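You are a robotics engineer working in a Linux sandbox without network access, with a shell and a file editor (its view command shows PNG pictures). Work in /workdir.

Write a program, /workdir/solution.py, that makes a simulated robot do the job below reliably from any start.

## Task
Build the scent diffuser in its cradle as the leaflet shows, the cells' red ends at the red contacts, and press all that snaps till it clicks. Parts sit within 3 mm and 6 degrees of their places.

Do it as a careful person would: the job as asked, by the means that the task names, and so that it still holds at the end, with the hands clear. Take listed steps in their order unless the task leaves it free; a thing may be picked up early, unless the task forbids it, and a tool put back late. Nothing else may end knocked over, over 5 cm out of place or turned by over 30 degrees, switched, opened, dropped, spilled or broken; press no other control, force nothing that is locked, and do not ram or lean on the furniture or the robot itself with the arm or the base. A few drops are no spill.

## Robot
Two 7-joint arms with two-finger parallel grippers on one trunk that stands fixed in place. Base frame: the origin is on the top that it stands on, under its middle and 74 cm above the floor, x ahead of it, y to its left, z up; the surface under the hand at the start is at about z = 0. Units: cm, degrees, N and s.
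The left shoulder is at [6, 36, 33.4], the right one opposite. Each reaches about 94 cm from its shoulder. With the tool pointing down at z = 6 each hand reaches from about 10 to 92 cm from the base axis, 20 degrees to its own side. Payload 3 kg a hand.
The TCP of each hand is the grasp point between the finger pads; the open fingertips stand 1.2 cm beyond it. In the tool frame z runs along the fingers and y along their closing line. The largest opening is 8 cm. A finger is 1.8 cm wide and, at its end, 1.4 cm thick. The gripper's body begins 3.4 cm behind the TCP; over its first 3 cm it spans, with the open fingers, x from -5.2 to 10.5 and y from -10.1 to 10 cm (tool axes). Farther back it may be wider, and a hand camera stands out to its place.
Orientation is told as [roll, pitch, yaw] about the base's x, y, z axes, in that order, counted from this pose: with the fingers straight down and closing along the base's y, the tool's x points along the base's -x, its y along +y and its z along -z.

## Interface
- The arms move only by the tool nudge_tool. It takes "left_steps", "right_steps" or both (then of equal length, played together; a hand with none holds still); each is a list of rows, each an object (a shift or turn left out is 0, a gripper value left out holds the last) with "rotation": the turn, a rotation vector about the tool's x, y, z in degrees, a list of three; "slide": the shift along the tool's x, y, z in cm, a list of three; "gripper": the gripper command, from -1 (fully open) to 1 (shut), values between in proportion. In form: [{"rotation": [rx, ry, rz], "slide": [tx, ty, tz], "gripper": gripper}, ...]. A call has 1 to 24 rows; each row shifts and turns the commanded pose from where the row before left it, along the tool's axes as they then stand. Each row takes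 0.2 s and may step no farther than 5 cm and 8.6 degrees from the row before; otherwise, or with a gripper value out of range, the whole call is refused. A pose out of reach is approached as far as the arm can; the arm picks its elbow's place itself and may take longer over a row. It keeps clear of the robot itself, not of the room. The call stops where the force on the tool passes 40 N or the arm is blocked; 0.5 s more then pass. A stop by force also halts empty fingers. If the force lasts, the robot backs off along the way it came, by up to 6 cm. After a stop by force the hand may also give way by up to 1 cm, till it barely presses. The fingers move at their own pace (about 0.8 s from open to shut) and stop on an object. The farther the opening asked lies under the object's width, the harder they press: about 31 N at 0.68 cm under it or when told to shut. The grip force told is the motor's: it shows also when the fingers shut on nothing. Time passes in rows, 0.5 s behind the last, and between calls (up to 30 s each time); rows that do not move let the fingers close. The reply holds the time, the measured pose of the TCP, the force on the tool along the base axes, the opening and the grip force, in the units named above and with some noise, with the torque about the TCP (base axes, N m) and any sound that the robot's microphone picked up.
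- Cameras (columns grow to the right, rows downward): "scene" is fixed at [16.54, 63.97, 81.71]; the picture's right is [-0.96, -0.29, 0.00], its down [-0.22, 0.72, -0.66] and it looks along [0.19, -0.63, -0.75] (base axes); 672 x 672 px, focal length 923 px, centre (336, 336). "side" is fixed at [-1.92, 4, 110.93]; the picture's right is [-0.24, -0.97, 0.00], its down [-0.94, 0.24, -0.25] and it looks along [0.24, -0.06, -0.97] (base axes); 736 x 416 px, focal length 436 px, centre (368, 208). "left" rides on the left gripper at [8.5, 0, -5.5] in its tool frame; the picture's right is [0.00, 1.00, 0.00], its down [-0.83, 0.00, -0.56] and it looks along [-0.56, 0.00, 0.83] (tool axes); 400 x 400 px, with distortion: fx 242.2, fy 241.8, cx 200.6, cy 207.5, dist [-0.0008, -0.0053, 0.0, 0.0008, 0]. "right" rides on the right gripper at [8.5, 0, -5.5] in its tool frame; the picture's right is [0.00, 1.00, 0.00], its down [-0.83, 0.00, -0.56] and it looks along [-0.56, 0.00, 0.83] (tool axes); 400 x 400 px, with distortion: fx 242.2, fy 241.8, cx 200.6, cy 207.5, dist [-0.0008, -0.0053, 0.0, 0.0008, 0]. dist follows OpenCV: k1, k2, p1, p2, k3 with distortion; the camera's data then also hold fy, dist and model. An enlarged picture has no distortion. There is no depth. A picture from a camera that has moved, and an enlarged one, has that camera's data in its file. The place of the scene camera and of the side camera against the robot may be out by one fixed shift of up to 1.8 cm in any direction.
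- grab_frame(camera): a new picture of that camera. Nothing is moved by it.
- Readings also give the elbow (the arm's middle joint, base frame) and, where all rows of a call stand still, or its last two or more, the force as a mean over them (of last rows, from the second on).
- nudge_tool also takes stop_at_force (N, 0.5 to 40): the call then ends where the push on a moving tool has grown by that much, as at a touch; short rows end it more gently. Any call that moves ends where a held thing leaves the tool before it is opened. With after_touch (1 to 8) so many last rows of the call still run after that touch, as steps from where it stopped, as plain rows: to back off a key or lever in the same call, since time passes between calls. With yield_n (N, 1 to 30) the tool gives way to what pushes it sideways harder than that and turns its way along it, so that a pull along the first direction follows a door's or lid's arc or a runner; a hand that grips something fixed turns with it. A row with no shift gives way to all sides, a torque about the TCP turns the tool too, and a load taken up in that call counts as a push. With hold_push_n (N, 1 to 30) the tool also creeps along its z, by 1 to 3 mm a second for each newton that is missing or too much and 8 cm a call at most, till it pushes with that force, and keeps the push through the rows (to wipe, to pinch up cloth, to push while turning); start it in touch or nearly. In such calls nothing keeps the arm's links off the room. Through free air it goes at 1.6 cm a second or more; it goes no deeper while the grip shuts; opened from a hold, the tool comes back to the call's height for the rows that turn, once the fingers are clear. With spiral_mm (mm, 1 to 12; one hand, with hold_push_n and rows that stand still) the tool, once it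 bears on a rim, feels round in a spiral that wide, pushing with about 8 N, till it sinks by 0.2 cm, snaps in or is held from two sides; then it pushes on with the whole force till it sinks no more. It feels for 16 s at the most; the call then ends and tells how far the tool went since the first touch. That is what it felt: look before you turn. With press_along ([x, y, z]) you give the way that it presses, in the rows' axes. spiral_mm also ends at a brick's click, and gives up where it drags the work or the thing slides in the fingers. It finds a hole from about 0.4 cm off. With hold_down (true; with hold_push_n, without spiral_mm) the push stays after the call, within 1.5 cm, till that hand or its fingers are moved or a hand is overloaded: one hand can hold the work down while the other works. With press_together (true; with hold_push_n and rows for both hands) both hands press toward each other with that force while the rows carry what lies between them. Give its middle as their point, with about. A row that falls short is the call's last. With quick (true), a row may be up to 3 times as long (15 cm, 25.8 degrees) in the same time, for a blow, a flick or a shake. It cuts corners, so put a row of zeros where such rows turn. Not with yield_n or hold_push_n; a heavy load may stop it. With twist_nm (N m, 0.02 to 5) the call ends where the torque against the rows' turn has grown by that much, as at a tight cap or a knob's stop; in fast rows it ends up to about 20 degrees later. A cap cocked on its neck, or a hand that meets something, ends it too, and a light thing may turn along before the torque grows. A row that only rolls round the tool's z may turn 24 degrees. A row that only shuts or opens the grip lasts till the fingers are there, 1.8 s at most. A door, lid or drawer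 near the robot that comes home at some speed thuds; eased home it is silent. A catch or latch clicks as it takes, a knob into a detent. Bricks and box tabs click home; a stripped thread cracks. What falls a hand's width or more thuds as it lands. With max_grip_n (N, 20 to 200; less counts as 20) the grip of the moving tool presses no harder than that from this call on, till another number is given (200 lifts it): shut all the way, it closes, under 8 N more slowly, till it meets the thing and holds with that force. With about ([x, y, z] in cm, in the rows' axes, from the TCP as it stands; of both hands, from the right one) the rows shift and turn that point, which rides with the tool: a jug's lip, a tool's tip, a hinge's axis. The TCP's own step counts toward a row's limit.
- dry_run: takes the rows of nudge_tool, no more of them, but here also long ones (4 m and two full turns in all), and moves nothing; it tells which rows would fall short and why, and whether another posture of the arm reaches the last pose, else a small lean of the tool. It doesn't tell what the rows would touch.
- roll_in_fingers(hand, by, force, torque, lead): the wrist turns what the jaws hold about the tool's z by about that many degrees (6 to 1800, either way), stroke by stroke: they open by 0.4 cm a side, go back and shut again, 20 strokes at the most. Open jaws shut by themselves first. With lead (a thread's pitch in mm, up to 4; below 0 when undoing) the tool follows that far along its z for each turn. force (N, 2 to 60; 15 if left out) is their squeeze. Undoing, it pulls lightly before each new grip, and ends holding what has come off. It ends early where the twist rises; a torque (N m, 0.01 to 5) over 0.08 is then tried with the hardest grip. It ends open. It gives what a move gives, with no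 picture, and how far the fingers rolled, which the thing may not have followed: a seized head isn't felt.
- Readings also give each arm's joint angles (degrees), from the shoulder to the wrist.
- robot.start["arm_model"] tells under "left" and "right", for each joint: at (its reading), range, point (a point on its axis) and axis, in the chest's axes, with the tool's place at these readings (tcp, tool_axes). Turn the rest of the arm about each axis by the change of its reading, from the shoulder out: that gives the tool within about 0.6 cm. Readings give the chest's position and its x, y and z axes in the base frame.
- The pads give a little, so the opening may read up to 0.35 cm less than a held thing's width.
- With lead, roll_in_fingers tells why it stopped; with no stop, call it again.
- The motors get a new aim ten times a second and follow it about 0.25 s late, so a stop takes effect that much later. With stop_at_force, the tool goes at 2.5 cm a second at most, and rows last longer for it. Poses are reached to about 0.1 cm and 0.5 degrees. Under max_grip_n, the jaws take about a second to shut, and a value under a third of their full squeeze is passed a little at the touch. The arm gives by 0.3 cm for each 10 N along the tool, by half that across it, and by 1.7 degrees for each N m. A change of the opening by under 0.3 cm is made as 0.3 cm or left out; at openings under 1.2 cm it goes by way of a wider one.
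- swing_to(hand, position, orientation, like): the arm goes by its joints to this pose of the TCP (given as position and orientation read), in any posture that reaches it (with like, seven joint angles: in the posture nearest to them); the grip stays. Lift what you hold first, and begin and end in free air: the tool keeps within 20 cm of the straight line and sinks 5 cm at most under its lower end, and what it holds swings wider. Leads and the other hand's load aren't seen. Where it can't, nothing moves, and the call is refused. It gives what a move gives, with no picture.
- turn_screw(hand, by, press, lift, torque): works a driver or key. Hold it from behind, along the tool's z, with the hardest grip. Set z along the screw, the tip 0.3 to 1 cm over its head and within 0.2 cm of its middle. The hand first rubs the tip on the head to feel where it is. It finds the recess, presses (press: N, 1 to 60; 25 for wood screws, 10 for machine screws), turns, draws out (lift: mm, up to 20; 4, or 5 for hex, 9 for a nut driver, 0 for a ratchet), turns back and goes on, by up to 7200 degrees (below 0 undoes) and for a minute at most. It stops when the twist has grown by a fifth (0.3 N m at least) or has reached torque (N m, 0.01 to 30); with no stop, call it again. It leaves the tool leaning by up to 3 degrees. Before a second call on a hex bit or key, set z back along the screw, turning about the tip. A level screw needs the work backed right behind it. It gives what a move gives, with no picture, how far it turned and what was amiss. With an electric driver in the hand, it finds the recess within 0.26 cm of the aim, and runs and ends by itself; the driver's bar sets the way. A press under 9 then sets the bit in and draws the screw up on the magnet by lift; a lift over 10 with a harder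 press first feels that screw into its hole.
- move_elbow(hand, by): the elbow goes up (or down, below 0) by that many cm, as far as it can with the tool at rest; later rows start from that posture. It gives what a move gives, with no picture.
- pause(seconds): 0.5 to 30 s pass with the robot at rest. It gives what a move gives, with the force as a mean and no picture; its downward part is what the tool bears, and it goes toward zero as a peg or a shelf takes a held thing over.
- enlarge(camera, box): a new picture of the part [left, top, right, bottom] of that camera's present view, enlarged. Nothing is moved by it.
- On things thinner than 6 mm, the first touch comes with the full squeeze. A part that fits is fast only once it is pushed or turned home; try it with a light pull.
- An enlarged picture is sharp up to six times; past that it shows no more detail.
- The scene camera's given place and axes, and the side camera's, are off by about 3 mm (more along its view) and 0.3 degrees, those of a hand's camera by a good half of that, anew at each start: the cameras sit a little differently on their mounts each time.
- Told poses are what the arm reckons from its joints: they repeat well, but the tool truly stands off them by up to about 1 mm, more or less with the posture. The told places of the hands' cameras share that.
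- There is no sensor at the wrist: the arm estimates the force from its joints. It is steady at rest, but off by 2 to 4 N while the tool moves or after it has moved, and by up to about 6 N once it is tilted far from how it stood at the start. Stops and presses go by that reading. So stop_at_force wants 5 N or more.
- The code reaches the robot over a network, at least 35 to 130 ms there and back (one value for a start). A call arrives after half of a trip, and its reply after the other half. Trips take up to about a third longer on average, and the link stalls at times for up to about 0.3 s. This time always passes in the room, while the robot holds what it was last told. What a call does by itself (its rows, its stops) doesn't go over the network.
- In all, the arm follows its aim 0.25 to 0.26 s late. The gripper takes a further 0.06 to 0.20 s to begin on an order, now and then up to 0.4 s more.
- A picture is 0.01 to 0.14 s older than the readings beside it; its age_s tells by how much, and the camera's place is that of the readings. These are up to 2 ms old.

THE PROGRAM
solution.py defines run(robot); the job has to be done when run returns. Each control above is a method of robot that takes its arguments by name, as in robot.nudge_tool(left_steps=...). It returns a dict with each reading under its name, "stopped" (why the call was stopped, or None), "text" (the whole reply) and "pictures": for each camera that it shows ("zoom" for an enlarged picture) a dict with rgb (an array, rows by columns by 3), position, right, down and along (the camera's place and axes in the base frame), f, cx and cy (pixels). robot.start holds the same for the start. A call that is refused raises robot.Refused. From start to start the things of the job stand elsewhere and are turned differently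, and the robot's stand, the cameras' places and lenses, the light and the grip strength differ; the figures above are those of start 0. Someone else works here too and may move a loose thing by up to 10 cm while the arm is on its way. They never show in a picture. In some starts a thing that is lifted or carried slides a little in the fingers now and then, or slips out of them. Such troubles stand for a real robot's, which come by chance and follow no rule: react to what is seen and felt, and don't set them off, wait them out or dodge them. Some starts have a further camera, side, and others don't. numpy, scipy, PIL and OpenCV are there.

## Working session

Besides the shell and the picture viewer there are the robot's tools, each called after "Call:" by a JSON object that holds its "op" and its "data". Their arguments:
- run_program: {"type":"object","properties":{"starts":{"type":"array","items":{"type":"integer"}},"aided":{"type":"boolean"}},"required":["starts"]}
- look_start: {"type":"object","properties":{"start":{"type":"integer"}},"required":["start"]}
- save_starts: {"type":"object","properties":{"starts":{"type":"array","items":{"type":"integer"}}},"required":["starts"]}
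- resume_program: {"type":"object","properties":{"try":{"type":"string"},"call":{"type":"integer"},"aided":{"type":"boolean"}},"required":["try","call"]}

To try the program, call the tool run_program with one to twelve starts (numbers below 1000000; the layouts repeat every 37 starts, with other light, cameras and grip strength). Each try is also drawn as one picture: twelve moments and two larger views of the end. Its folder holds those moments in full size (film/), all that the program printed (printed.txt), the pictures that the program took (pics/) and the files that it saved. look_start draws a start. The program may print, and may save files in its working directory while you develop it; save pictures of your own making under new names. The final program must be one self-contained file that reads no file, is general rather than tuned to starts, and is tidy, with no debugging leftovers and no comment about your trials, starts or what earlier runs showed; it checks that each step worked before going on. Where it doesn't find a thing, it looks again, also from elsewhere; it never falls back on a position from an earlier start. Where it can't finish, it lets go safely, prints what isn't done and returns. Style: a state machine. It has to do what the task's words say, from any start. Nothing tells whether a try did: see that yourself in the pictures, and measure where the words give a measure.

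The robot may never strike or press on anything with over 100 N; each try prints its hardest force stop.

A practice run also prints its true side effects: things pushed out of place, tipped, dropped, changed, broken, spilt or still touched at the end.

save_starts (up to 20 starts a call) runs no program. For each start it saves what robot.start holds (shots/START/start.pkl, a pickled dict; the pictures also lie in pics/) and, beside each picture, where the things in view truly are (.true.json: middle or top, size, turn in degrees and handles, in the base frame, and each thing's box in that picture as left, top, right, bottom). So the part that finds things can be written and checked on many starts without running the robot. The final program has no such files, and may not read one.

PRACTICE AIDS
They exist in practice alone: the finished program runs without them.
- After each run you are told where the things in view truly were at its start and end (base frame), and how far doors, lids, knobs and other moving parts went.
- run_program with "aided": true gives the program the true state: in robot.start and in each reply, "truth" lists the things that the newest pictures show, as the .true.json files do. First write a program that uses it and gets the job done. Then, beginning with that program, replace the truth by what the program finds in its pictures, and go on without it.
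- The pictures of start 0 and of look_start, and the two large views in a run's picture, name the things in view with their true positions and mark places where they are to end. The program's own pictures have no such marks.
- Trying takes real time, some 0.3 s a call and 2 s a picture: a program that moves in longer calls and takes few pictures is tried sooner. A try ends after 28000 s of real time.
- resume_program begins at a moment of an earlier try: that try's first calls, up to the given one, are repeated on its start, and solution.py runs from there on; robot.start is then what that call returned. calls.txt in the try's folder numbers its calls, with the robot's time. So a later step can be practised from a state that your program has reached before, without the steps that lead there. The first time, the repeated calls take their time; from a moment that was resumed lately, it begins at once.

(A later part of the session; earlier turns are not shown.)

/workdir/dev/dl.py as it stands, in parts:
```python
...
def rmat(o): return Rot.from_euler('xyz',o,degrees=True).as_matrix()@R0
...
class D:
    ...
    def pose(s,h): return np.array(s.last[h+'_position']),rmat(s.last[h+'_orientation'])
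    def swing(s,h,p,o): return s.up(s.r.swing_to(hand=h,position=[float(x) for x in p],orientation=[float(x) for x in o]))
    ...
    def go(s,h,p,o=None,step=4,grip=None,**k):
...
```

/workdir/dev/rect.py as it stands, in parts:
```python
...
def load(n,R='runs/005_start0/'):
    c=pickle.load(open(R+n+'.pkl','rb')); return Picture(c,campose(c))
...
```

View /workdir/tmp/m.png

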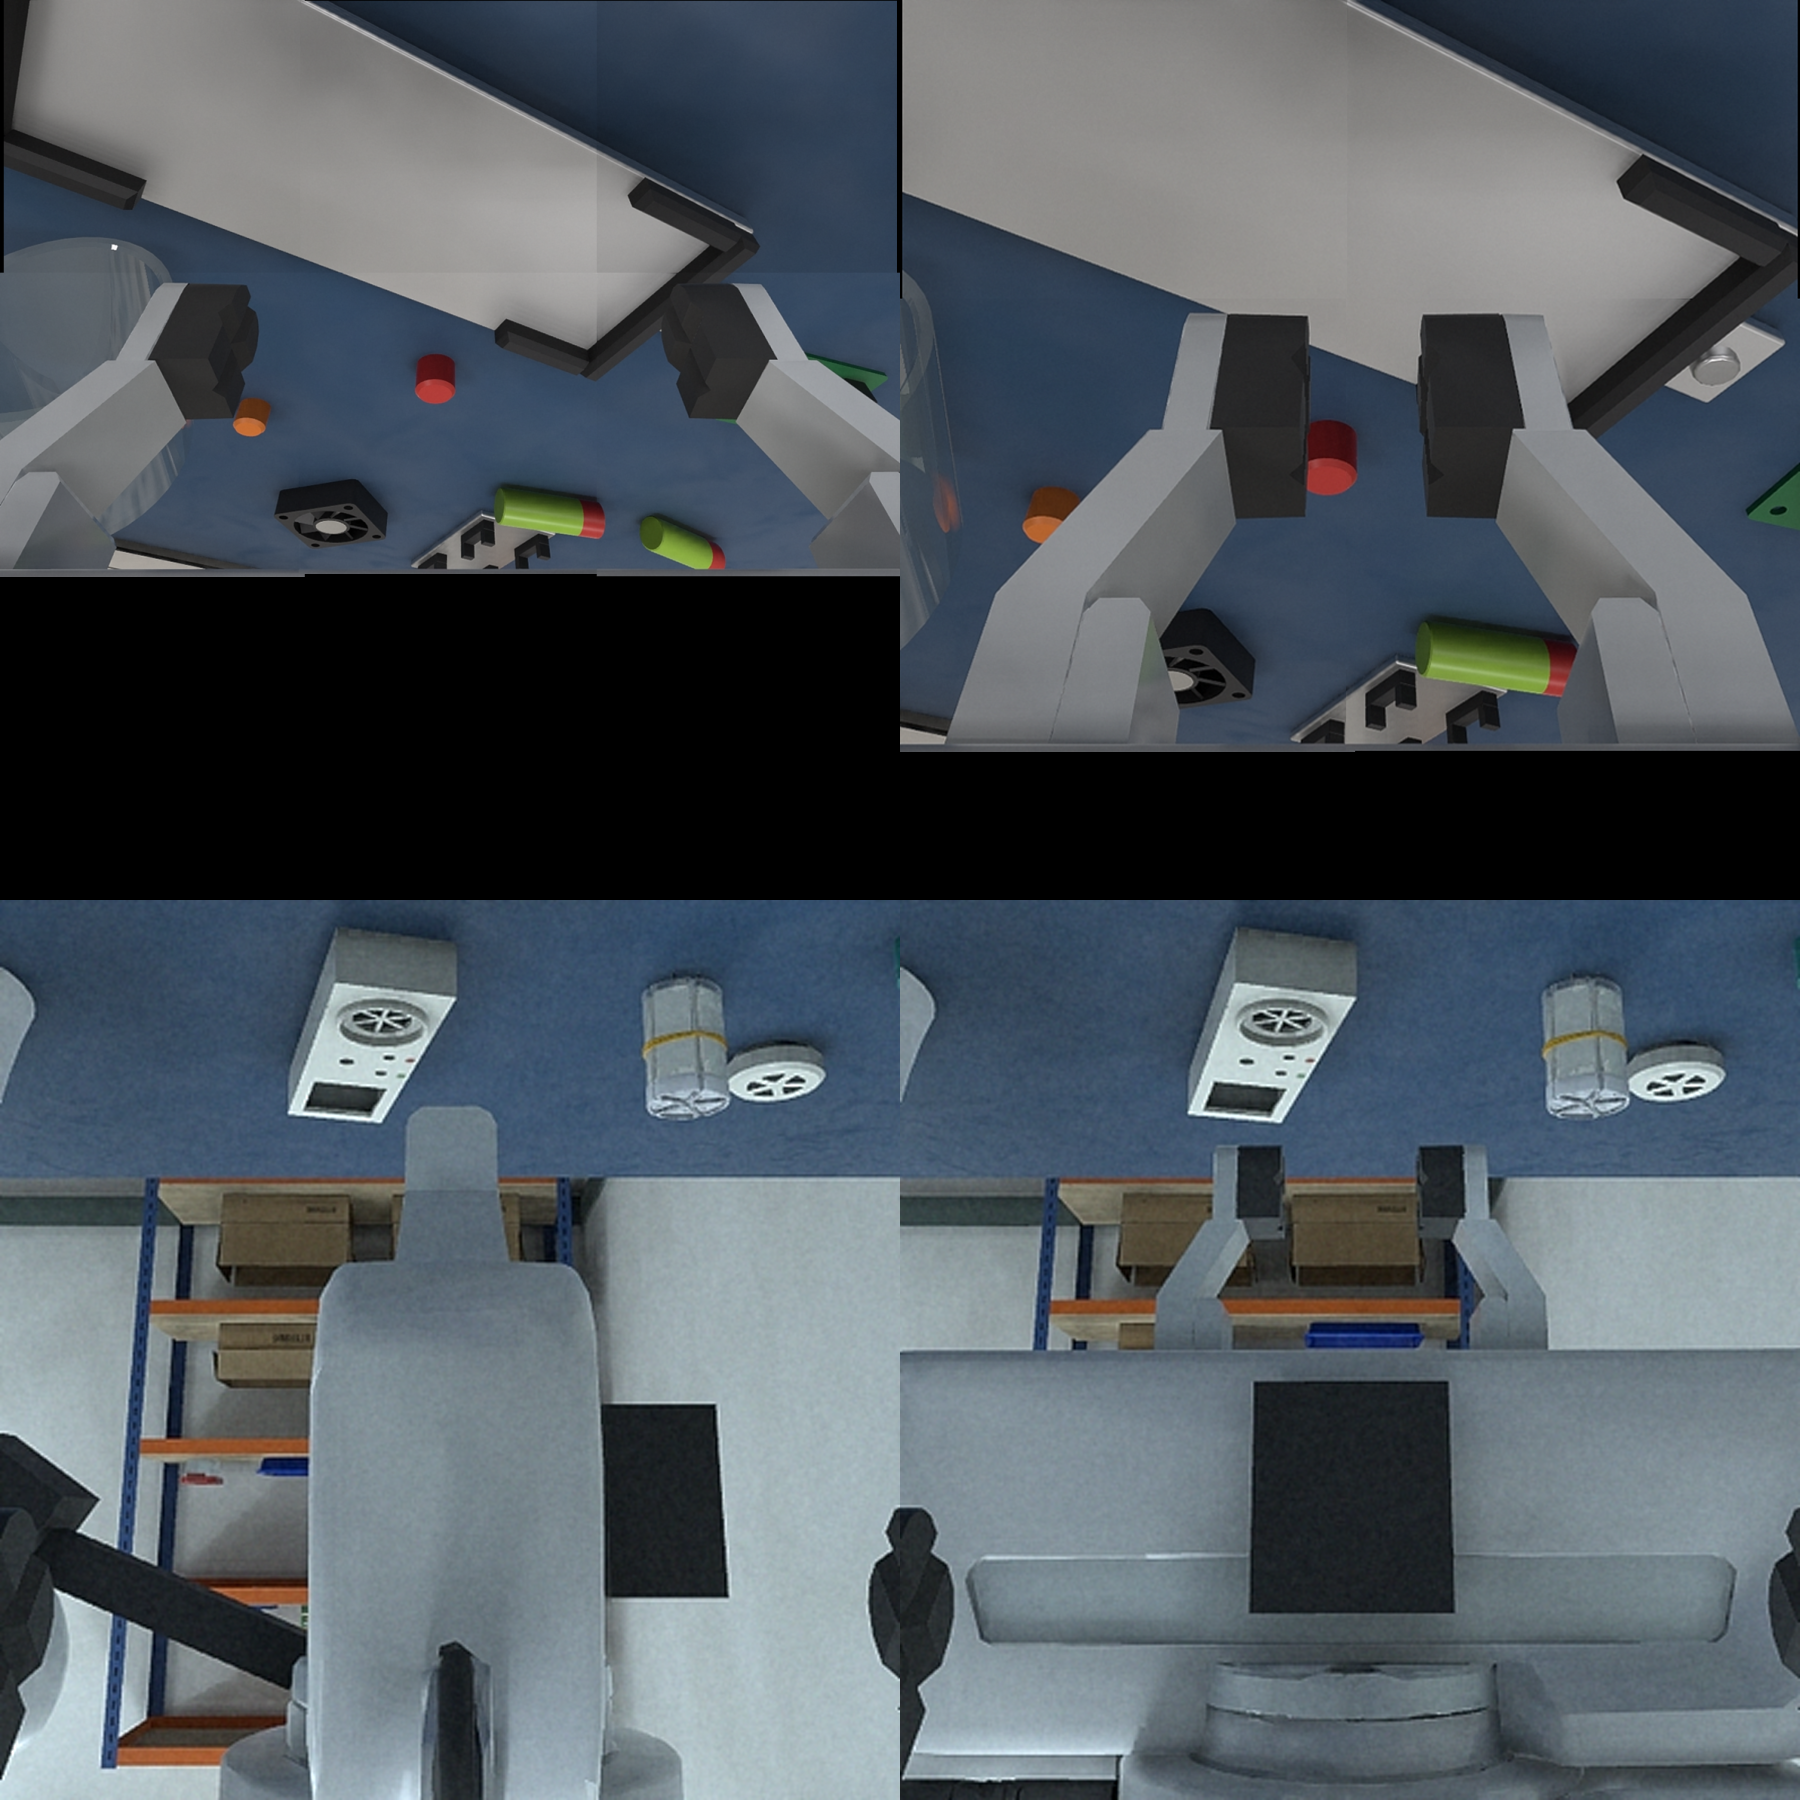

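```bash
cd /workdir && python3 - <<'E'
import pickle,numpy as np
A=pickle.load(open('tmp/allt.pkl','rb'))
print(set(t['name'] for s in A for t in A[s]))
for s in range(37):
    T=A[s]
    T=[t for t in T if t['name'] not in('keeper band',)]
    P=np.array([t['centre'][:2] for t in T])
    dl=np.hypot(P[:,0]-6,P[:,1]-36); dr=np.hypot(P[:,0]-6,P[:,1]+36)
    print(s,len(P),'mean',P.mean(0).round(0),'L',dl.min().round(0),dl.max().round(0),'R',dr.min().round(0),dr.max().round(0),'mast',np.hypot(P[:,0]-3,P[:,1]).min().round(0))
E
```

```text
{'turret cup', 'circuit board', 'scented tube bundle', 'clear sleeve', 'speed knob', 'small fan', 'green key cap', 'red key cap', 'battery cell', 'diffuser cover', 'diffuser chassis', 'battery hatch', 'filter pad', 'fan retainer'}
0 16 mean [41. -3.] L 24.0 86.0 R 20.0 79.0 mast 18.0
1 16 mean [ 37. -43.] L 53.0 122.0 R 17.0 58.0 mast 21.0
2 16 mean [30. -0.] L 21.0 72.0 R 15.0 79.0 mast 12.0
3 16 mean [ 37. -47.] L 54.0 126.0 R 17.0 67.0 mast 27.0
4 16 mean [38. -4.] L 24.0 86.0 R 23.0 80.0 mast 17.0
5 16 mean [ 36. -33.] L 46.0 111.0 R 17.0 58.0 mast 22.0
6 16 mean [ 35. -15.] L 25.0 102.0 R 22.0 64.0 mast 13.0
7 16 mean [35.  2.] L 21.0 88.0 R 24.0 81.0 mast 15.0
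8 16 mean [34. 19.] L 15.0 66.0 R 29.0 97.0 mast 15.0
9 16 mean [ 35. -12.] L 17.0 93.0 R 18.0 65.0 mast 10.0
10 16 mean [ 37. -28.] L 34.0 113.0 R 16.0 66.0 mast 17.0
11 16 mean [36.  0.] L 21.0 74.0 R 16.0 74.0 mast 15.0
12 16 mean [37. 16.] L 17.0 78.0 R 23.0 98.0 mast 13.0
13 16 mean [35.  6.] L 23.0 84.0 R 21.0 87.0 mast 13.0
14 16 mean [38. -7.] L 20.0 91.0 R 15.0 72.0 mast 20.0
15 16 mean [39. -2.] L 21.0 88.0 R 15.0 80.0 mast 19.0
16 16 mean [35. -1.] L 21.0 84.0 R 19.0 74.0 mast 16.0
17 16 mean [39. -1.] L 18.0 87.0 R 18.0 81.0 mast 23.0
18 16 mean [36.  9.] L 25.0 73.0 R 18.0 90.0 mast 10.0
19 16 mean [41. -3.] L 26.0 86.0 R 20.0 80.0 mast 24.0
20 16 mean [ 37. -32.] L 48.0 121.0 R 13.0 60.0 mast 18.0
21 16 mean [37. 17.] L 21.0 65.0 R 29.0 90.0 mast 20.0
22 16 mean [34.  6.] L 22.0 74.0 R 24.0 79.0 mast 16.0
23 16 mean [37.  4.] L 19.0 83.0 R 25.0 84.0 mast 18.0
24 16 mean [34.  7.] L 14.0 79.0 R 23.0 84.0 mast 15.0
25 16 mean [34.  7.] L 15.0 80.0 R 21.0 89.0 mast 21.0
26 16 mean [ 38. -36.] L 45.0 118.0 R 16.0 57.0 mast 23.0
27 16 mean [34.  3.] L 28.0 79.0 R 18.0 84.0 mast 10.0
28 16 mean [33.  9.] L 14.0 76.0 R 13.0 89.0 mast 14.0
29 16 mean [33. 14.] L 15.0 74.0 R 28.0 100.0 mast 15.0
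30 16 mean [31.  2.] L 19.0 78.0 R 16.0 82.0 mast 13.0
31 16 mean [38. 14.] L 22.0 72.0 R 21.0 90.0 mast 18.0
32 16 mean [40. 17.] L 19.0 77.0 R 21.0 92.0 mast 13.0
33 16 mean [35. -2.] L 18.0 90.0 R 17.0 74.0 mast 15.0
34 16 mean [34. 12.] L 15.0 75.0 R 23.0 92.0 mast 17.0
35 16 mean [38.  8.] L 19.0 76.0 R 22.0 89.0 mast 19.0
36 16 mean [ 37. -24.] L 39.0 108.0 R 18.0 61.0 mast 22.0
```

```bash
cd /workdir && cat > solution.py <<'E'
import sys; sys.path.insert(0,'/workdir/dev')
from dl import *
np.set_printoptions(precision=3,suppress=True,linewidth=200)
def rows(ps):
    out=[]
    for (p0,R0_),(p1,R1) in zip(ps,ps[1:]):
        out.append({'slide':(R0_.T@(p1-p0)).tolist(),'rotation':Rot.from_matrix(R0_.T@R1).as_rotvec(degrees=True).tolist()})
    return out
def run(robot):
    d=D(robot); h='right'
    d.go('left',[45,25,45]); d.go('right',[45,-36,45])
    r=d.swing('left',[12,70,45],[0,0,80]); print(r['left_joint angles'])
    d.go(h,[46,-36,20])
    first=True
    for z in (1.5,10):
      for az,rads in ((0,(12,14,16,18,20,22,25,80,84,87)),(45,(14,17,20)),(-80,(14,17,20)),(75,(30,36,42,56,62,68))):
        for rad in rads:
            s=''
            for rho in (-110,-90,-45,0,45,90,135,180,200):
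                ps=[d.pose(h)]
                for t in np.linspace(0,1,9)[1:]:
                    a=np.radians(az*t); rr=40+(rad-40)*t
                    ps.append((np.array([6+rr*np.cos(a),-36+rr*np.sin(a),20]),rmat([0,0,(az+rho)*t])))
                ps.append((np.r_[ps[-1][0][:2],z],ps[-1][1]))
                r=robot.dry_run(right_steps=rows(ps))
                bad='right hand would fall short' in r
                if bad and (first or (rad in(14,84) and rho==0)): print({k:v for k,v in r.items() if k!='text'}); first=False
                s+='.' if bad else 'Y'
            print(z,az,rad,s)
E
```

```text
(no output)
```

Call:
{"op": "run_program", "data": {"starts": [0]}}

```text
start 0: the program ran to its end; ended at 49 s after 400 calls; force stops 0; side effects: none; picture: runs/007_start0/film.png
truly, at the start (base frame, cm): diffuser chassis middle [15.5, 13.9, 1.6], turned 118.0 degrees; small fan middle [48.7, 0.5, 0.5], turned 138.0 degrees; circuit board middle [31.3, 12.1, 1.4], turned -80.0 degrees; filter pad middle [10.3, -16.5, 0.5], turned -90.0 degrees; scented tube bundle middle [47.0, -35.9, 3.4], turned 119.0 degrees; fan retainer middle [42.5, -5.5, 0.5], turned -101.0 degrees; fan retainer middle [53.1, 12.9, 0.5], turned -128.0 degrees; battery cell middle [43.0, 8.9, 0.7], turned 102.0 degrees; battery cell middle [42.7, 16.8, 0.7], turned 81.0 degrees; diffuser cover middle [30.3, -39.5, 1.7], turned 75.0 degrees; battery hatch middle [53.3, 27.6, 0.8], turned -177.0 degrees; speed knob middle [47.1, -11.5, 0.8], turned -176.0 degrees; green key cap middle [51.7, 18.9, 0.6], turned -67.0 degrees; red key cap middle [36.6, -0.7, 0.6], turned 150.0 degrees; turret cup middle [59.2, -31.3, 1.7], turned 145.0 degrees;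 clear sleeve middle [43.7, -20.0, 2.8], turned -44.0 degrees
truly, at the end (base frame, cm): diffuser chassis middle [15.5, 13.9, 1.6], turned 118.0 degrees; small fan middle [48.7, 0.5, 0.5], turned 138.0 degrees; circuit board middle [31.3, 12.1, 1.4], turned -80.0 degrees; filter pad middle [10.3, -16.5, 0.5], turned -90.0 degrees; scented tube bundle middle [47.0, -35.9, 3.4], turned 119.0 degrees; fan retainer middle [42.5, -5.5, 0.5], turned -101.0 degrees; fan retainer middle [53.1, 12.9, 0.5], turned -128.0 degrees; battery cell middle [43.0, 8.9, 0.7], turned 102.0 degrees; battery cell middle [42.7, 16.8, 0.7], turned 81.0 degrees; diffuser cover middle [30.3, -39.5, 1.7], turned 75.0 degrees; battery hatch middle [53.3, 27.6, 0.8], turned -177.0 degrees; speed knob middle [47.1, -11.5, 0.8], turned -176.0 degrees; green key cap middle [51.7, 18.9, 0.6], turned -67.0 degrees; red key cap middle [36.6, -0.7, 0.6], turned 150.0 degrees; turret cup middle [59.2, -31.3, 1.7], turned 145.0 degrees; clear sleeve middle [43.7, -20.0, 2.8], turned -44.0 degrees
 from here)", 'pictures': {}}
1.5 0 14 .........
1.5 0 16 .........
1.5 0 18 .........
1.5 0 20 .........
1.5 0 22 .........
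1.5 0 25 .........
1.5 0 80 YYYYYYYYY
{'stopped': None, 'right hand would fall short': 'row 8, 9 (row 8: the arm is stretched; short by 3.7 cm and 0.0 degrees; no clear posture reaches the last pose from here)', 'pictures': {}}
1.5 0 84 .........
1.5 0 87 .........
{'stopped': None, 'right hand would fall short': 'row 5, 6, 7, 8, 9 (row 5: joint 2, 4 at its end (1 is at the shoulder); short by 0.7 cm and 1.0 degrees; no clear posture reaches the last pose from here)', 'pictures': {}}
1.5 45 14 .........
1.5 45 17 .........
1.5 45 20 .........
{'stopped': None, 'right hand would fall short': 'row 5, 6, 7, 8, 9 (row 5: joint 2, 4 at its end (1 is at the shoulder); short by 1.0 cm and 2.0 degrees; no clear posture reaches the last pose from here)', 'pictures': {}}
1.5 -80 14 .........
1.5 -80 17 .........
1.5 -80 20 .........
1.5 75 30 YYYYYYYYY
1.5 75 36 YYYYYYYYY
1.5 75 42 YYYYYYYYY
1.5 75 56 YYYYYYYYY
1.5 75 62 ..Y.YYY..
1.5 75 68 ..Y.YYY..
10 0 12 .........
{'stopped': None, 'right hand would fall short': "row 5, 6, 7, 8, 9 (row 5: the arm would meet the robot's body; short by 2.3 cm and 0.0 degrees; no clear posture reaches the last pose from here)", 'pictures': {}}
10 0 14 .........
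10 0 16 .........
10 0 18 .........
10 0 20 .........
10 0 22 .........
10 0 25 .........
10 0 80 YYYYYYYYY
{'stopped': None, 'right hand would fall short': 'row 8, 9 (row 8: the arm is stretched; short by 3.7 cm and 0.0 degrees; no clear posture reaches the last pose from here; it does with the tool turned by [0.0, -30.0, 0.0] degrees about the base axes)', 'pictures': {}}
10 0 84 .........
10 0 87 .........
{'stopped': None, 'right hand would fall short': 'row 5, 6, 7, 8, 9 (row 5: joint 2, 4 at its end (1 is at the shoulder); short by 0.7 cm and 1.0 degrees; no clear posture reaches the last pose from here; it does with the tool turned by [-21.0, 21.0, 0.0] degrees about the base axes)', 'pictures': {}}
10 45 14 .........
10 45 17 .........
10 45 20 .........
{'stopped': None, 'right hand would fall short': 'row 5, 6, 7, 8, 9 (row 5: joint 2, 4 at its end (1 is at the shoulder); short by 1.0 cm and 2.0 degrees; no clear posture reaches the last pose from here)', 'pictures': {}}
10 -80 14 .........
10 -80 17 .........
10 -80 20 .........
10 75 30 YYYYYYYYY
10 75 36 YYYYYYYYY
10 75 42 YYYYYYYYY
10 75 56 YYYYYYYYY
10 75 62 YYY.YYY..
10 75 68 ..Y.YYY..
```

```bash
cd /workdir && head -12 runs/007_start0/printed.txt | cut -c1-300; python3 - <<'E'
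import pickle,numpy as np
A=pickle.load(open('tmp/allt.pkl','rb'))
for s in range(37):
    out=[]
    for t in A[s]:
        x,y=t['centre'][:2]
        dl=np.hypot(x-6,y-36); dr=np.hypot(x-6,y+36)
        if not(29<dl<79 or 29<dr<79): out.append(f"{t['name']}({x:.0f},{y:.0f}) L{dl:.0f} R{dr:.0f}")
    if out: print(s,out)
E
```

```text
[-24.9, -52.8, -36.7, 135.4, -28.3, 91.0, 30.2]
{'stopped': None, 'right hand would fall short': "row 5, 6, 7, 8, 9 (row 5: the arm would meet the robot's body; short by 3.5 cm and 14.0 degrees; no clear posture reaches the last pose from here)", 'pictures': {}}
1.5 0 12 .........
{'stopped': None, 'right hand would fall short': "row 5, 6, 7, 8, 9 (row 5: the arm would meet the robot's body; short by 2.3 cm and 0.0 degrees; no clear posture reaches the last pose from here)", 'pictures': {}}
1.5 0 14 .........
1.5 0 16 .........
1.5 0 18 .........
1.5 0 20 .........
1.5 0 22 .........
1.5 0 25 .........
1.5 0 80 YYYYYYYYY
{'stopped': None, 'right hand would fall short': 'row 8, 9 (row 8: the arm is stretched; short by 3.7 cm and 0.0 degrees; no clear posture reaches the last pose from here)', 'pictures': {}}
0 ['diffuser cover(30,-40) L79 R25']
1 ['diffuser cover(12,-64) L100 R29', 'red key cap(18,-48) L85 R17']
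3 ['battery hatch(17,-50) L86 R17']
5 ['turret cup(16,-54) L90 R20']
6 ['diffuser cover(25,-47) L85 R22']
7 ['diffuser cover(28,-49) L88 R26']
8 ['circuit board(18,45) L15 R82']
10 ['diffuser cover(23,-56) L94 R27']
15 ['turret cup(20,-42) L80 R15']
20 ['diffuser cover(18,-61) L97 R28']
21 ['circuit board(22,49) L21 R87', 'speed knob(32,44) L28 R84']
23 ['clear sleeve(29,-44) L83 R25']
24 ['circuit board(24,46) L21 R84', 'turret cup(29,-40) L79 R23']
26 ['diffuser cover(17,-58) L94 R24']
29 ['fan retainer(24,43) L19 R81']
36 ['diffuser cover(15,-59) L96 R25']
```

```bash
cd /workdir && cat > solution.py <<'E'
import sys; sys.path.insert(0,'/workdir/dev')
from dl import *
np.set_printoptions(precision=3,suppress=True,linewidth=200)
def rows(ps):
    out=[]
    for (p0,R0_),(p1,R1) in zip(ps,ps[1:]):
        out.append({'slide':(R0_.T@(p1-p0)).tolist(),'rotation':Rot.from_matrix(R0_.T@R1).as_rotvec(degrees=True).tolist()})
    return out
def run(robot):
    d=D(robot); h='right'
    d.go('left',[45,25,45]); d.go('right',[45,-36,45])
    r=d.swing('left',[12,70,45],[0,0,80])
    r=d.go(h,[46,-36,20]); print(r['right_joint angles'])
    for z in (1.5,9):
      for tilt in (0,15,30,-15):
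        for rad in (15,18,21,24,26,28):
            s=[]
            for rho in (0,90,180):
                az=0
                ps=[d.pose(h)]
                R=Rot.from_rotvec([0,tilt,0],degrees=True).as_matrix()@rmat([0,0,rho])
                ps.append((np.array([46,-36,z]),rmat([0,0,rho/2])))
                ps.append((np.array([46,-36,z]),rmat([0,0,rho])))
                for rr in np.linspace(40,rad,6): ps.append((np.array([6+rr,-36,z]),R))
                r=robot.dry_run(right_steps=rows(ps))
                s.append(r.get('right hand would fall short','OK').replace('(1 is at the shoulder)','').replace('no clear posture reaches the last pose from here','NONE').replace(' degrees','').replace('about the base axes',''))
            print(z,tilt,rad,' | '.join(s))
E
```

```text
(no output)
```

Call:
{"op": "run_program", "data": {"starts": [0], "aided": true}}

```text
start 0: the program ran to its end; ended at 23 s after 148 calls; force stops 0; side effects: none; picture: runs/008_start0/film.png
truly, at the start (base frame, cm): diffuser chassis middle [15.5, 13.9, 1.6], turned 118.0 degrees; small fan middle [48.7, 0.5, 0.5], turned 138.0 degrees; circuit board middle [31.3, 12.1, 1.4], turned -80.0 degrees; filter pad middle [10.3, -16.5, 0.5], turned -90.0 degrees; scented tube bundle middle [47.0, -35.9, 3.4], turned 119.0 degrees; fan retainer middle [42.5, -5.5, 0.5], turned -101.0 degrees; fan retainer middle [53.1, 12.9, 0.5], turned -128.0 degrees; battery cell middle [43.0, 8.9, 0.7], turned 102.0 degrees; battery cell middle [42.7, 16.8, 0.7], turned 81.0 degrees; diffuser cover middle [30.3, -39.5, 1.7], turned 75.0 degrees; battery hatch middle [53.3, 27.6, 0.8], turned -177.0 degrees; speed knob middle [47.1, -11.5, 0.8], turned -176.0 degrees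; green key cap middle [51.7, 18.9, 0.6], turned -67.0 degrees; red key cap middle [36.6, -0.7, 0.6], turned 150.0 degrees; turret cup middle [59.2, -31.3, 1.7], turned 145.0 degrees; clear sleeve middle [43.7, -20.0, 2.8], turned -44.0 degrees
truly, at the end (base frame, cm): diffuser chassis middle [15.5, 13.9, 1.6], turned 118.0 degrees; small fan middle [48.7, 0.5, 0.5], turned 138.0 degrees; circuit board middle [31.3, 12.1, 1.4], turned -80.0 degrees; filter pad middle [10.3, -16.5, 0.5], turned -90.0 degrees; scented tube bundle middle [47.0, -35.9, 3.4], turned 119.0 degrees; fan retainer middle [42.5, -5.5, 0.5], turned -101.0 degrees; fan retainer middle [53.1, 12.9, 0.5], turned -128.0 degrees; battery cell middle [43.0, 8.9, 0.7], turned 102.0 degrees; battery cell middle [42.7, 16.8, 0.7], turned 81.0 degrees; diffuser cover middle [30.3, -39.5, 1.7], turned 75.0 degrees; battery hatch middle [53.3, 27.6, 0.8], turned -177.0 degrees; speed knob middle [47.1, -11.5, 0.8], turned -176.0 degrees; green key cap middle [51.7, 18.9, 0.6], turned -67.0 degrees; red key cap middle [36.6, -0.7, 0.6], turned 150.0 degrees; turret cup middle [59.2, -31.3, 1.7], turned 145.0 degrees; clear sleeve middle [43.7, -20.0, 2.8], turned -44.0 degrees
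es the last pose)
9 15 15 row 7, 8 (row 7: joint 4 at its end ; short by 0.8 cm and 0.0; NONE; it does with the tool turned by [-20.0, 21.0, 5.0] ) | row 7, 8 (row 7: joint 4 at its end ; short by 0.8 cm and 0.0; NONE; it does with the tool turned by [0.0, 30.0, 0.0] ) | row 7, 8 (row 7: joint 4 at its end ; short by 4.4 cm and 0.0; another posture of the arm reaches the last pose)
9 15 18 row 8 (row 8: the arm would meet the robot's body; short by 2.9 cm and 0.0; another posture of the arm reaches the last pose) | row 8 (row 8: the arm would meet the robot's body; short by 2.9 cm and 0.0; NONE; it does with the tool turned by [0.0, 15.0, 0.0] ) | row 7, 8 (row 7: joint 4 at its end ; short by 2.1 cm and 0.0; another posture of the arm reaches the last pose)
9 15 21 OK | OK | row 8 (row 8: the arm would meet the robot's body; short by 1.9 cm and 0.0; another posture of the arm reaches the last pose)
9 15 24 OK | OK | OK
9 15 26 OK | OK | OK
9 15 28 OK | OK | OK
9 30 15 row 8 (row 8: the arm would meet the robot's body; short by 0.5 cm and 0.0; NONE; it does with the tool turned by [-9.0, 11.0, 5.0] ) | row 8 (row 8: the arm would meet the robot's body; short by 0.6 cm and 0.0; NONE; it does with the tool turned by [0.0, 15.0, 0.0] ) | row 8 (row 8: joint 4 at its end ; short by 3.6 cm and 0.0; NONE; it does with the tool turned by [9.0, -11.0, -5.0] )
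9 30 18 OK | OK | OK
9 30 21 OK | OK | OK
9 30 24 OK | OK | OK
9 30 26 OK | OK | OK
9 30 28 OK | OK | OK
9 -15 15 row 7, 8 (row 7: the arm would meet the robot's body; short by 2.7 cm and 0.0; NONE) | row 7, 8 (row 7: the arm would meet the robot's body; short by 2.5 cm and 0.0; NONE) | row 8 (row 8: joint 1, 4 at its end ; short by 4.3 cm and 0.0; NONE; it does with the tool turned by [-20.0, 21.0, -5.0] )
9 -15 18 row 8 (row 8: the arm would meet the robot's body; short by 4.7 cm and 0.0; NONE; it does with the tool turned by [0.0, 30.0, 0.0] ) | row 8 (row 8: the arm would meet the robot's body; short by 4.6 cm and 0.0; NONE) | row 8 (row 8: the arm would meet the robot's body; short by 4.4 cm and 0.0; NONE; it does with the tool turned by [-10.0, 11.0, -3.0] )
9 -15 21 row 8 (row 8: the arm would meet the robot's body; short by 1.7 cm and 0.0; NONE; it does with the tool turned by [0.0, 15.0, 0.0] ) | row 8 (row 8: the arm would meet the robot's body; short by 1.5 cm and 0.0; NONE; it does with the tool turned by [-10.0, 11.0, -3.0] ) | OK
9 -15 24 OK | OK | OK
9 -15 26 OK | OK | OK
9 -15 28 OK | OK | OK
```

```bash
cd /workdir && cat runs/008_start0/printed.txt | sed 's/it does with the tool turned by/LEAN/g; s/short by//g; s/row [0-9, ]* (//g; s/at its end//g; s/the arm would meet the robot.s body/BODY/g' | cut -c1-260
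```

```text
[-0.5, -12.4, 0.6, 154.8, 0.2, 37.7, -0.1]
1.5 0 15 row 7: joint 4, 6  ;  1.2 cm and 0.0; NONE) | row 7: BODY;  0.6 cm and 0.0; NONE) | row 8: BODY;  0.5 cm and 0.0; NONE; LEAN [-11.0, 11.0, 0.0] )
1.5 0 18 row 8: BODY;  3.2 cm and 0.0; NONE; LEAN [-21.0, 21.0, 0.0] ) | row 8: BODY;  2.6 cm and 0.0; NONE; LEAN [-21.0, 21.0, 0.0] ) | OK
1.5 0 21 OK | OK | OK
1.5 0 24 OK | OK | OK
1.5 0 26 OK | OK | OK
1.5 0 28 OK | OK | OK
1.5 15 15 row 7: BODY;  0.5 cm and 0.0; NONE; LEAN [0.0, 30.0, 0.0] ) | row 7: BODY;  0.5 cm and 0.0; NONE; LEAN [0.0, 30.0, 0.0] ) | row 7: BODY;  0.5 cm and 0.0; another posture of the arm reaches the last pose)
1.5 15 18 row 8: BODY;  1.1 cm and 0.0; NONE; LEAN [-10.0, 11.0, 3.0] ) | row 8: BODY;  0.8 cm and 0.0; NONE; LEAN [-10.0, 11.0, 3.0] ) | row 8: BODY;  2.4 cm and 0.0; another posture of the arm reaches the last pose)
1.5 15 21 OK | OK | OK
1.5 15 24 OK | OK | OK
1.5 15 26 OK | OK | OK
1.5 15 28 OK | OK | OK
1.5 30 15 row 8: joint 4  ;  1.3 cm and 0.0; NONE; LEAN [-9.0, 11.0, 5.0] ) | row 8: BODY;  1.9 cm and 0.0; NONE; LEAN [0.0, 15.0, 0.0] ) | OK
1.5 30 18 OK | OK | OK
1.5 30 21 OK | OK | OK
1.5 30 24 OK | OK | OK
1.5 30 26 OK | OK | OK
1.5 30 28 OK | OK | OK
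1.5 -15 15 row 7: BODY;  2.7 cm and 0.0; NONE) | row 7: BODY;  3.1 cm and 0.0; NONE) | row 8: BODY;  3.8 cm and 0.0; NONE; LEAN [-20.0, 21.0, -5.0] )
1.5 -15 18 row 8: BODY;  4.7 cm and 0.0; NONE) | row 7: BODY;  0.7 cm and 0.0; NONE) | row 8: BODY;  1.0 cm and 0.0; NONE; LEAN [14.0, 0.0, 4.0] )
1.5 -15 21 row 8: BODY;  1.5 cm and 0.0; NONE; LEAN [-20.0, 21.0, -5.0] ) | row 8: BODY;  2.1 cm and 0.0; NONE; LEAN [0.0, 15.0, 0.0] ) | OK
1.5 -15 24 OK | OK | OK
1.5 -15 26 OK | OK | OK
1.5 -15 28 OK | OK | OK
9 0 15 row 6: joint 4  ;  0.5 cm and 0.0; NONE) | row 6: joint 4  ;  0.5 cm and 0.0; NONE) | row 6: joint 4  ;  4.8 cm and 0.0; NONE; LEAN [-11.0, 11.0, 0.0] )
9 0 18 row 7: joint 4  ;  3.1 cm and 0.0; NONE; LEAN [-11.0, 11.0, 0.0] ) | row 7: joint 4  ;  3.1 cm and 0.0; NONE; LEAN [0.0, 30.0, 0.0] ) | row 6: joint 4  ;  3.1 cm and 0.0; NONE; LEAN [15.0, 0.0, 0.0] )
9 0 21 row 7: joint 4  ;  0.6 cm and 0.0; another posture of the arm reaches the last pose) | row 7: joint 4  ;  0.7 cm and 0.0; another posture of the arm reaches the last pose) | row 7: joint 4, 7  ;  3.6 cm and 0.0; another posture of the arm reaches the la
9 0 24 row 8: joint 4  ;  1.5 cm and 0.0; another posture of the arm reaches the last pose) | row 8: joint 4  ;  1.6 cm and 0.0; another posture of the arm reaches the last pose) | row 7: BODY;  1.2 cm and 0.0; another posture of the arm reaches the last pose)
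9 0 26 OK | OK | row 7: joint 4  ;  0.8 cm and 0.0; another posture of the arm reaches the last pose)
9 0 28 OK | OK | row 8: joint 4  ;  1.8 cm and 0.0; another posture of the arm reaches the last pose)
9 15 15 row 7: joint 4  ;  0.8 cm and 0.0; NONE; LEAN [-20.0, 21.0, 5.0] ) | row 7: joint 4  ;  0.8 cm and 0.0; NONE; LEAN [0.0, 30.0, 0.0] ) | row 7: joint 4  ;  4.4 cm and 0.0; another posture of the arm reaches the last pose)
9 15 18 row 8: BODY;  2.9 cm and 0.0; another posture of the arm reaches the last pose) | row 8: BODY;  2.9 cm and 0.0; NONE; LEAN [0.0, 15.0, 0.0] ) | row 7: joint 4  ;  2.1 cm and 0.0; another posture of the arm reaches the last pose)
9 15 21 OK | OK | row 8: BODY;  1.9 cm and 0.0; another posture of the arm reaches the last pose)
9 15 24 OK | OK | OK
9 15 26 OK | OK | OK
9 15 28 OK | OK | OK
9 30 15 row 8: BODY;  0.5 cm and 0.0; NONE; LEAN [-9.0, 11.0, 5.0] ) | row 8: BODY;  0.6 cm and 0.0; NONE; LEAN [0.0, 15.0, 0.0] ) | row 8: joint 4  ;  3.6 cm and 0.0; NONE; LEAN [9.0, -11.0, -5.0] )
9 30 18 OK | OK | OK
9 30 21 OK | OK | OK
9 30 24 OK | OK | OK
9 30 26 OK | OK | OK
9 30 28 OK | OK | OK
9 -15 15 row 7: BODY;  2.7 cm and 0.0; NONE) | row 7: BODY;  2.5 cm and 0.0; NONE) | row 8: joint 1, 4  ;  4.3 cm and 0.0; NONE; LEAN [-20.0, 21.0, -5.0] )
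9 -15 18 row 8: BODY;  4.7 cm and 0.0; NONE; LEAN [0.0, 30.0, 0.0] ) | row 8: BODY;  4.6 cm and 0.0; NONE) | row 8: BODY;  4.4 cm and 0.0; NONE; LEAN [-10.0, 11.0, -3.0] )
9 -15 21 row 8: BODY;  1.7 cm and 0.0; NONE; LEAN [0.0, 15.0, 0.0] ) | row 8: BODY;  1.5 cm and 0.0; NONE; LEAN [-10.0, 11.0, -3.0] ) | OK
9 -15 24 OK | OK | OK
9 -15 26 OK | OK | OK
9 -15 28 OK | OK | OK
```

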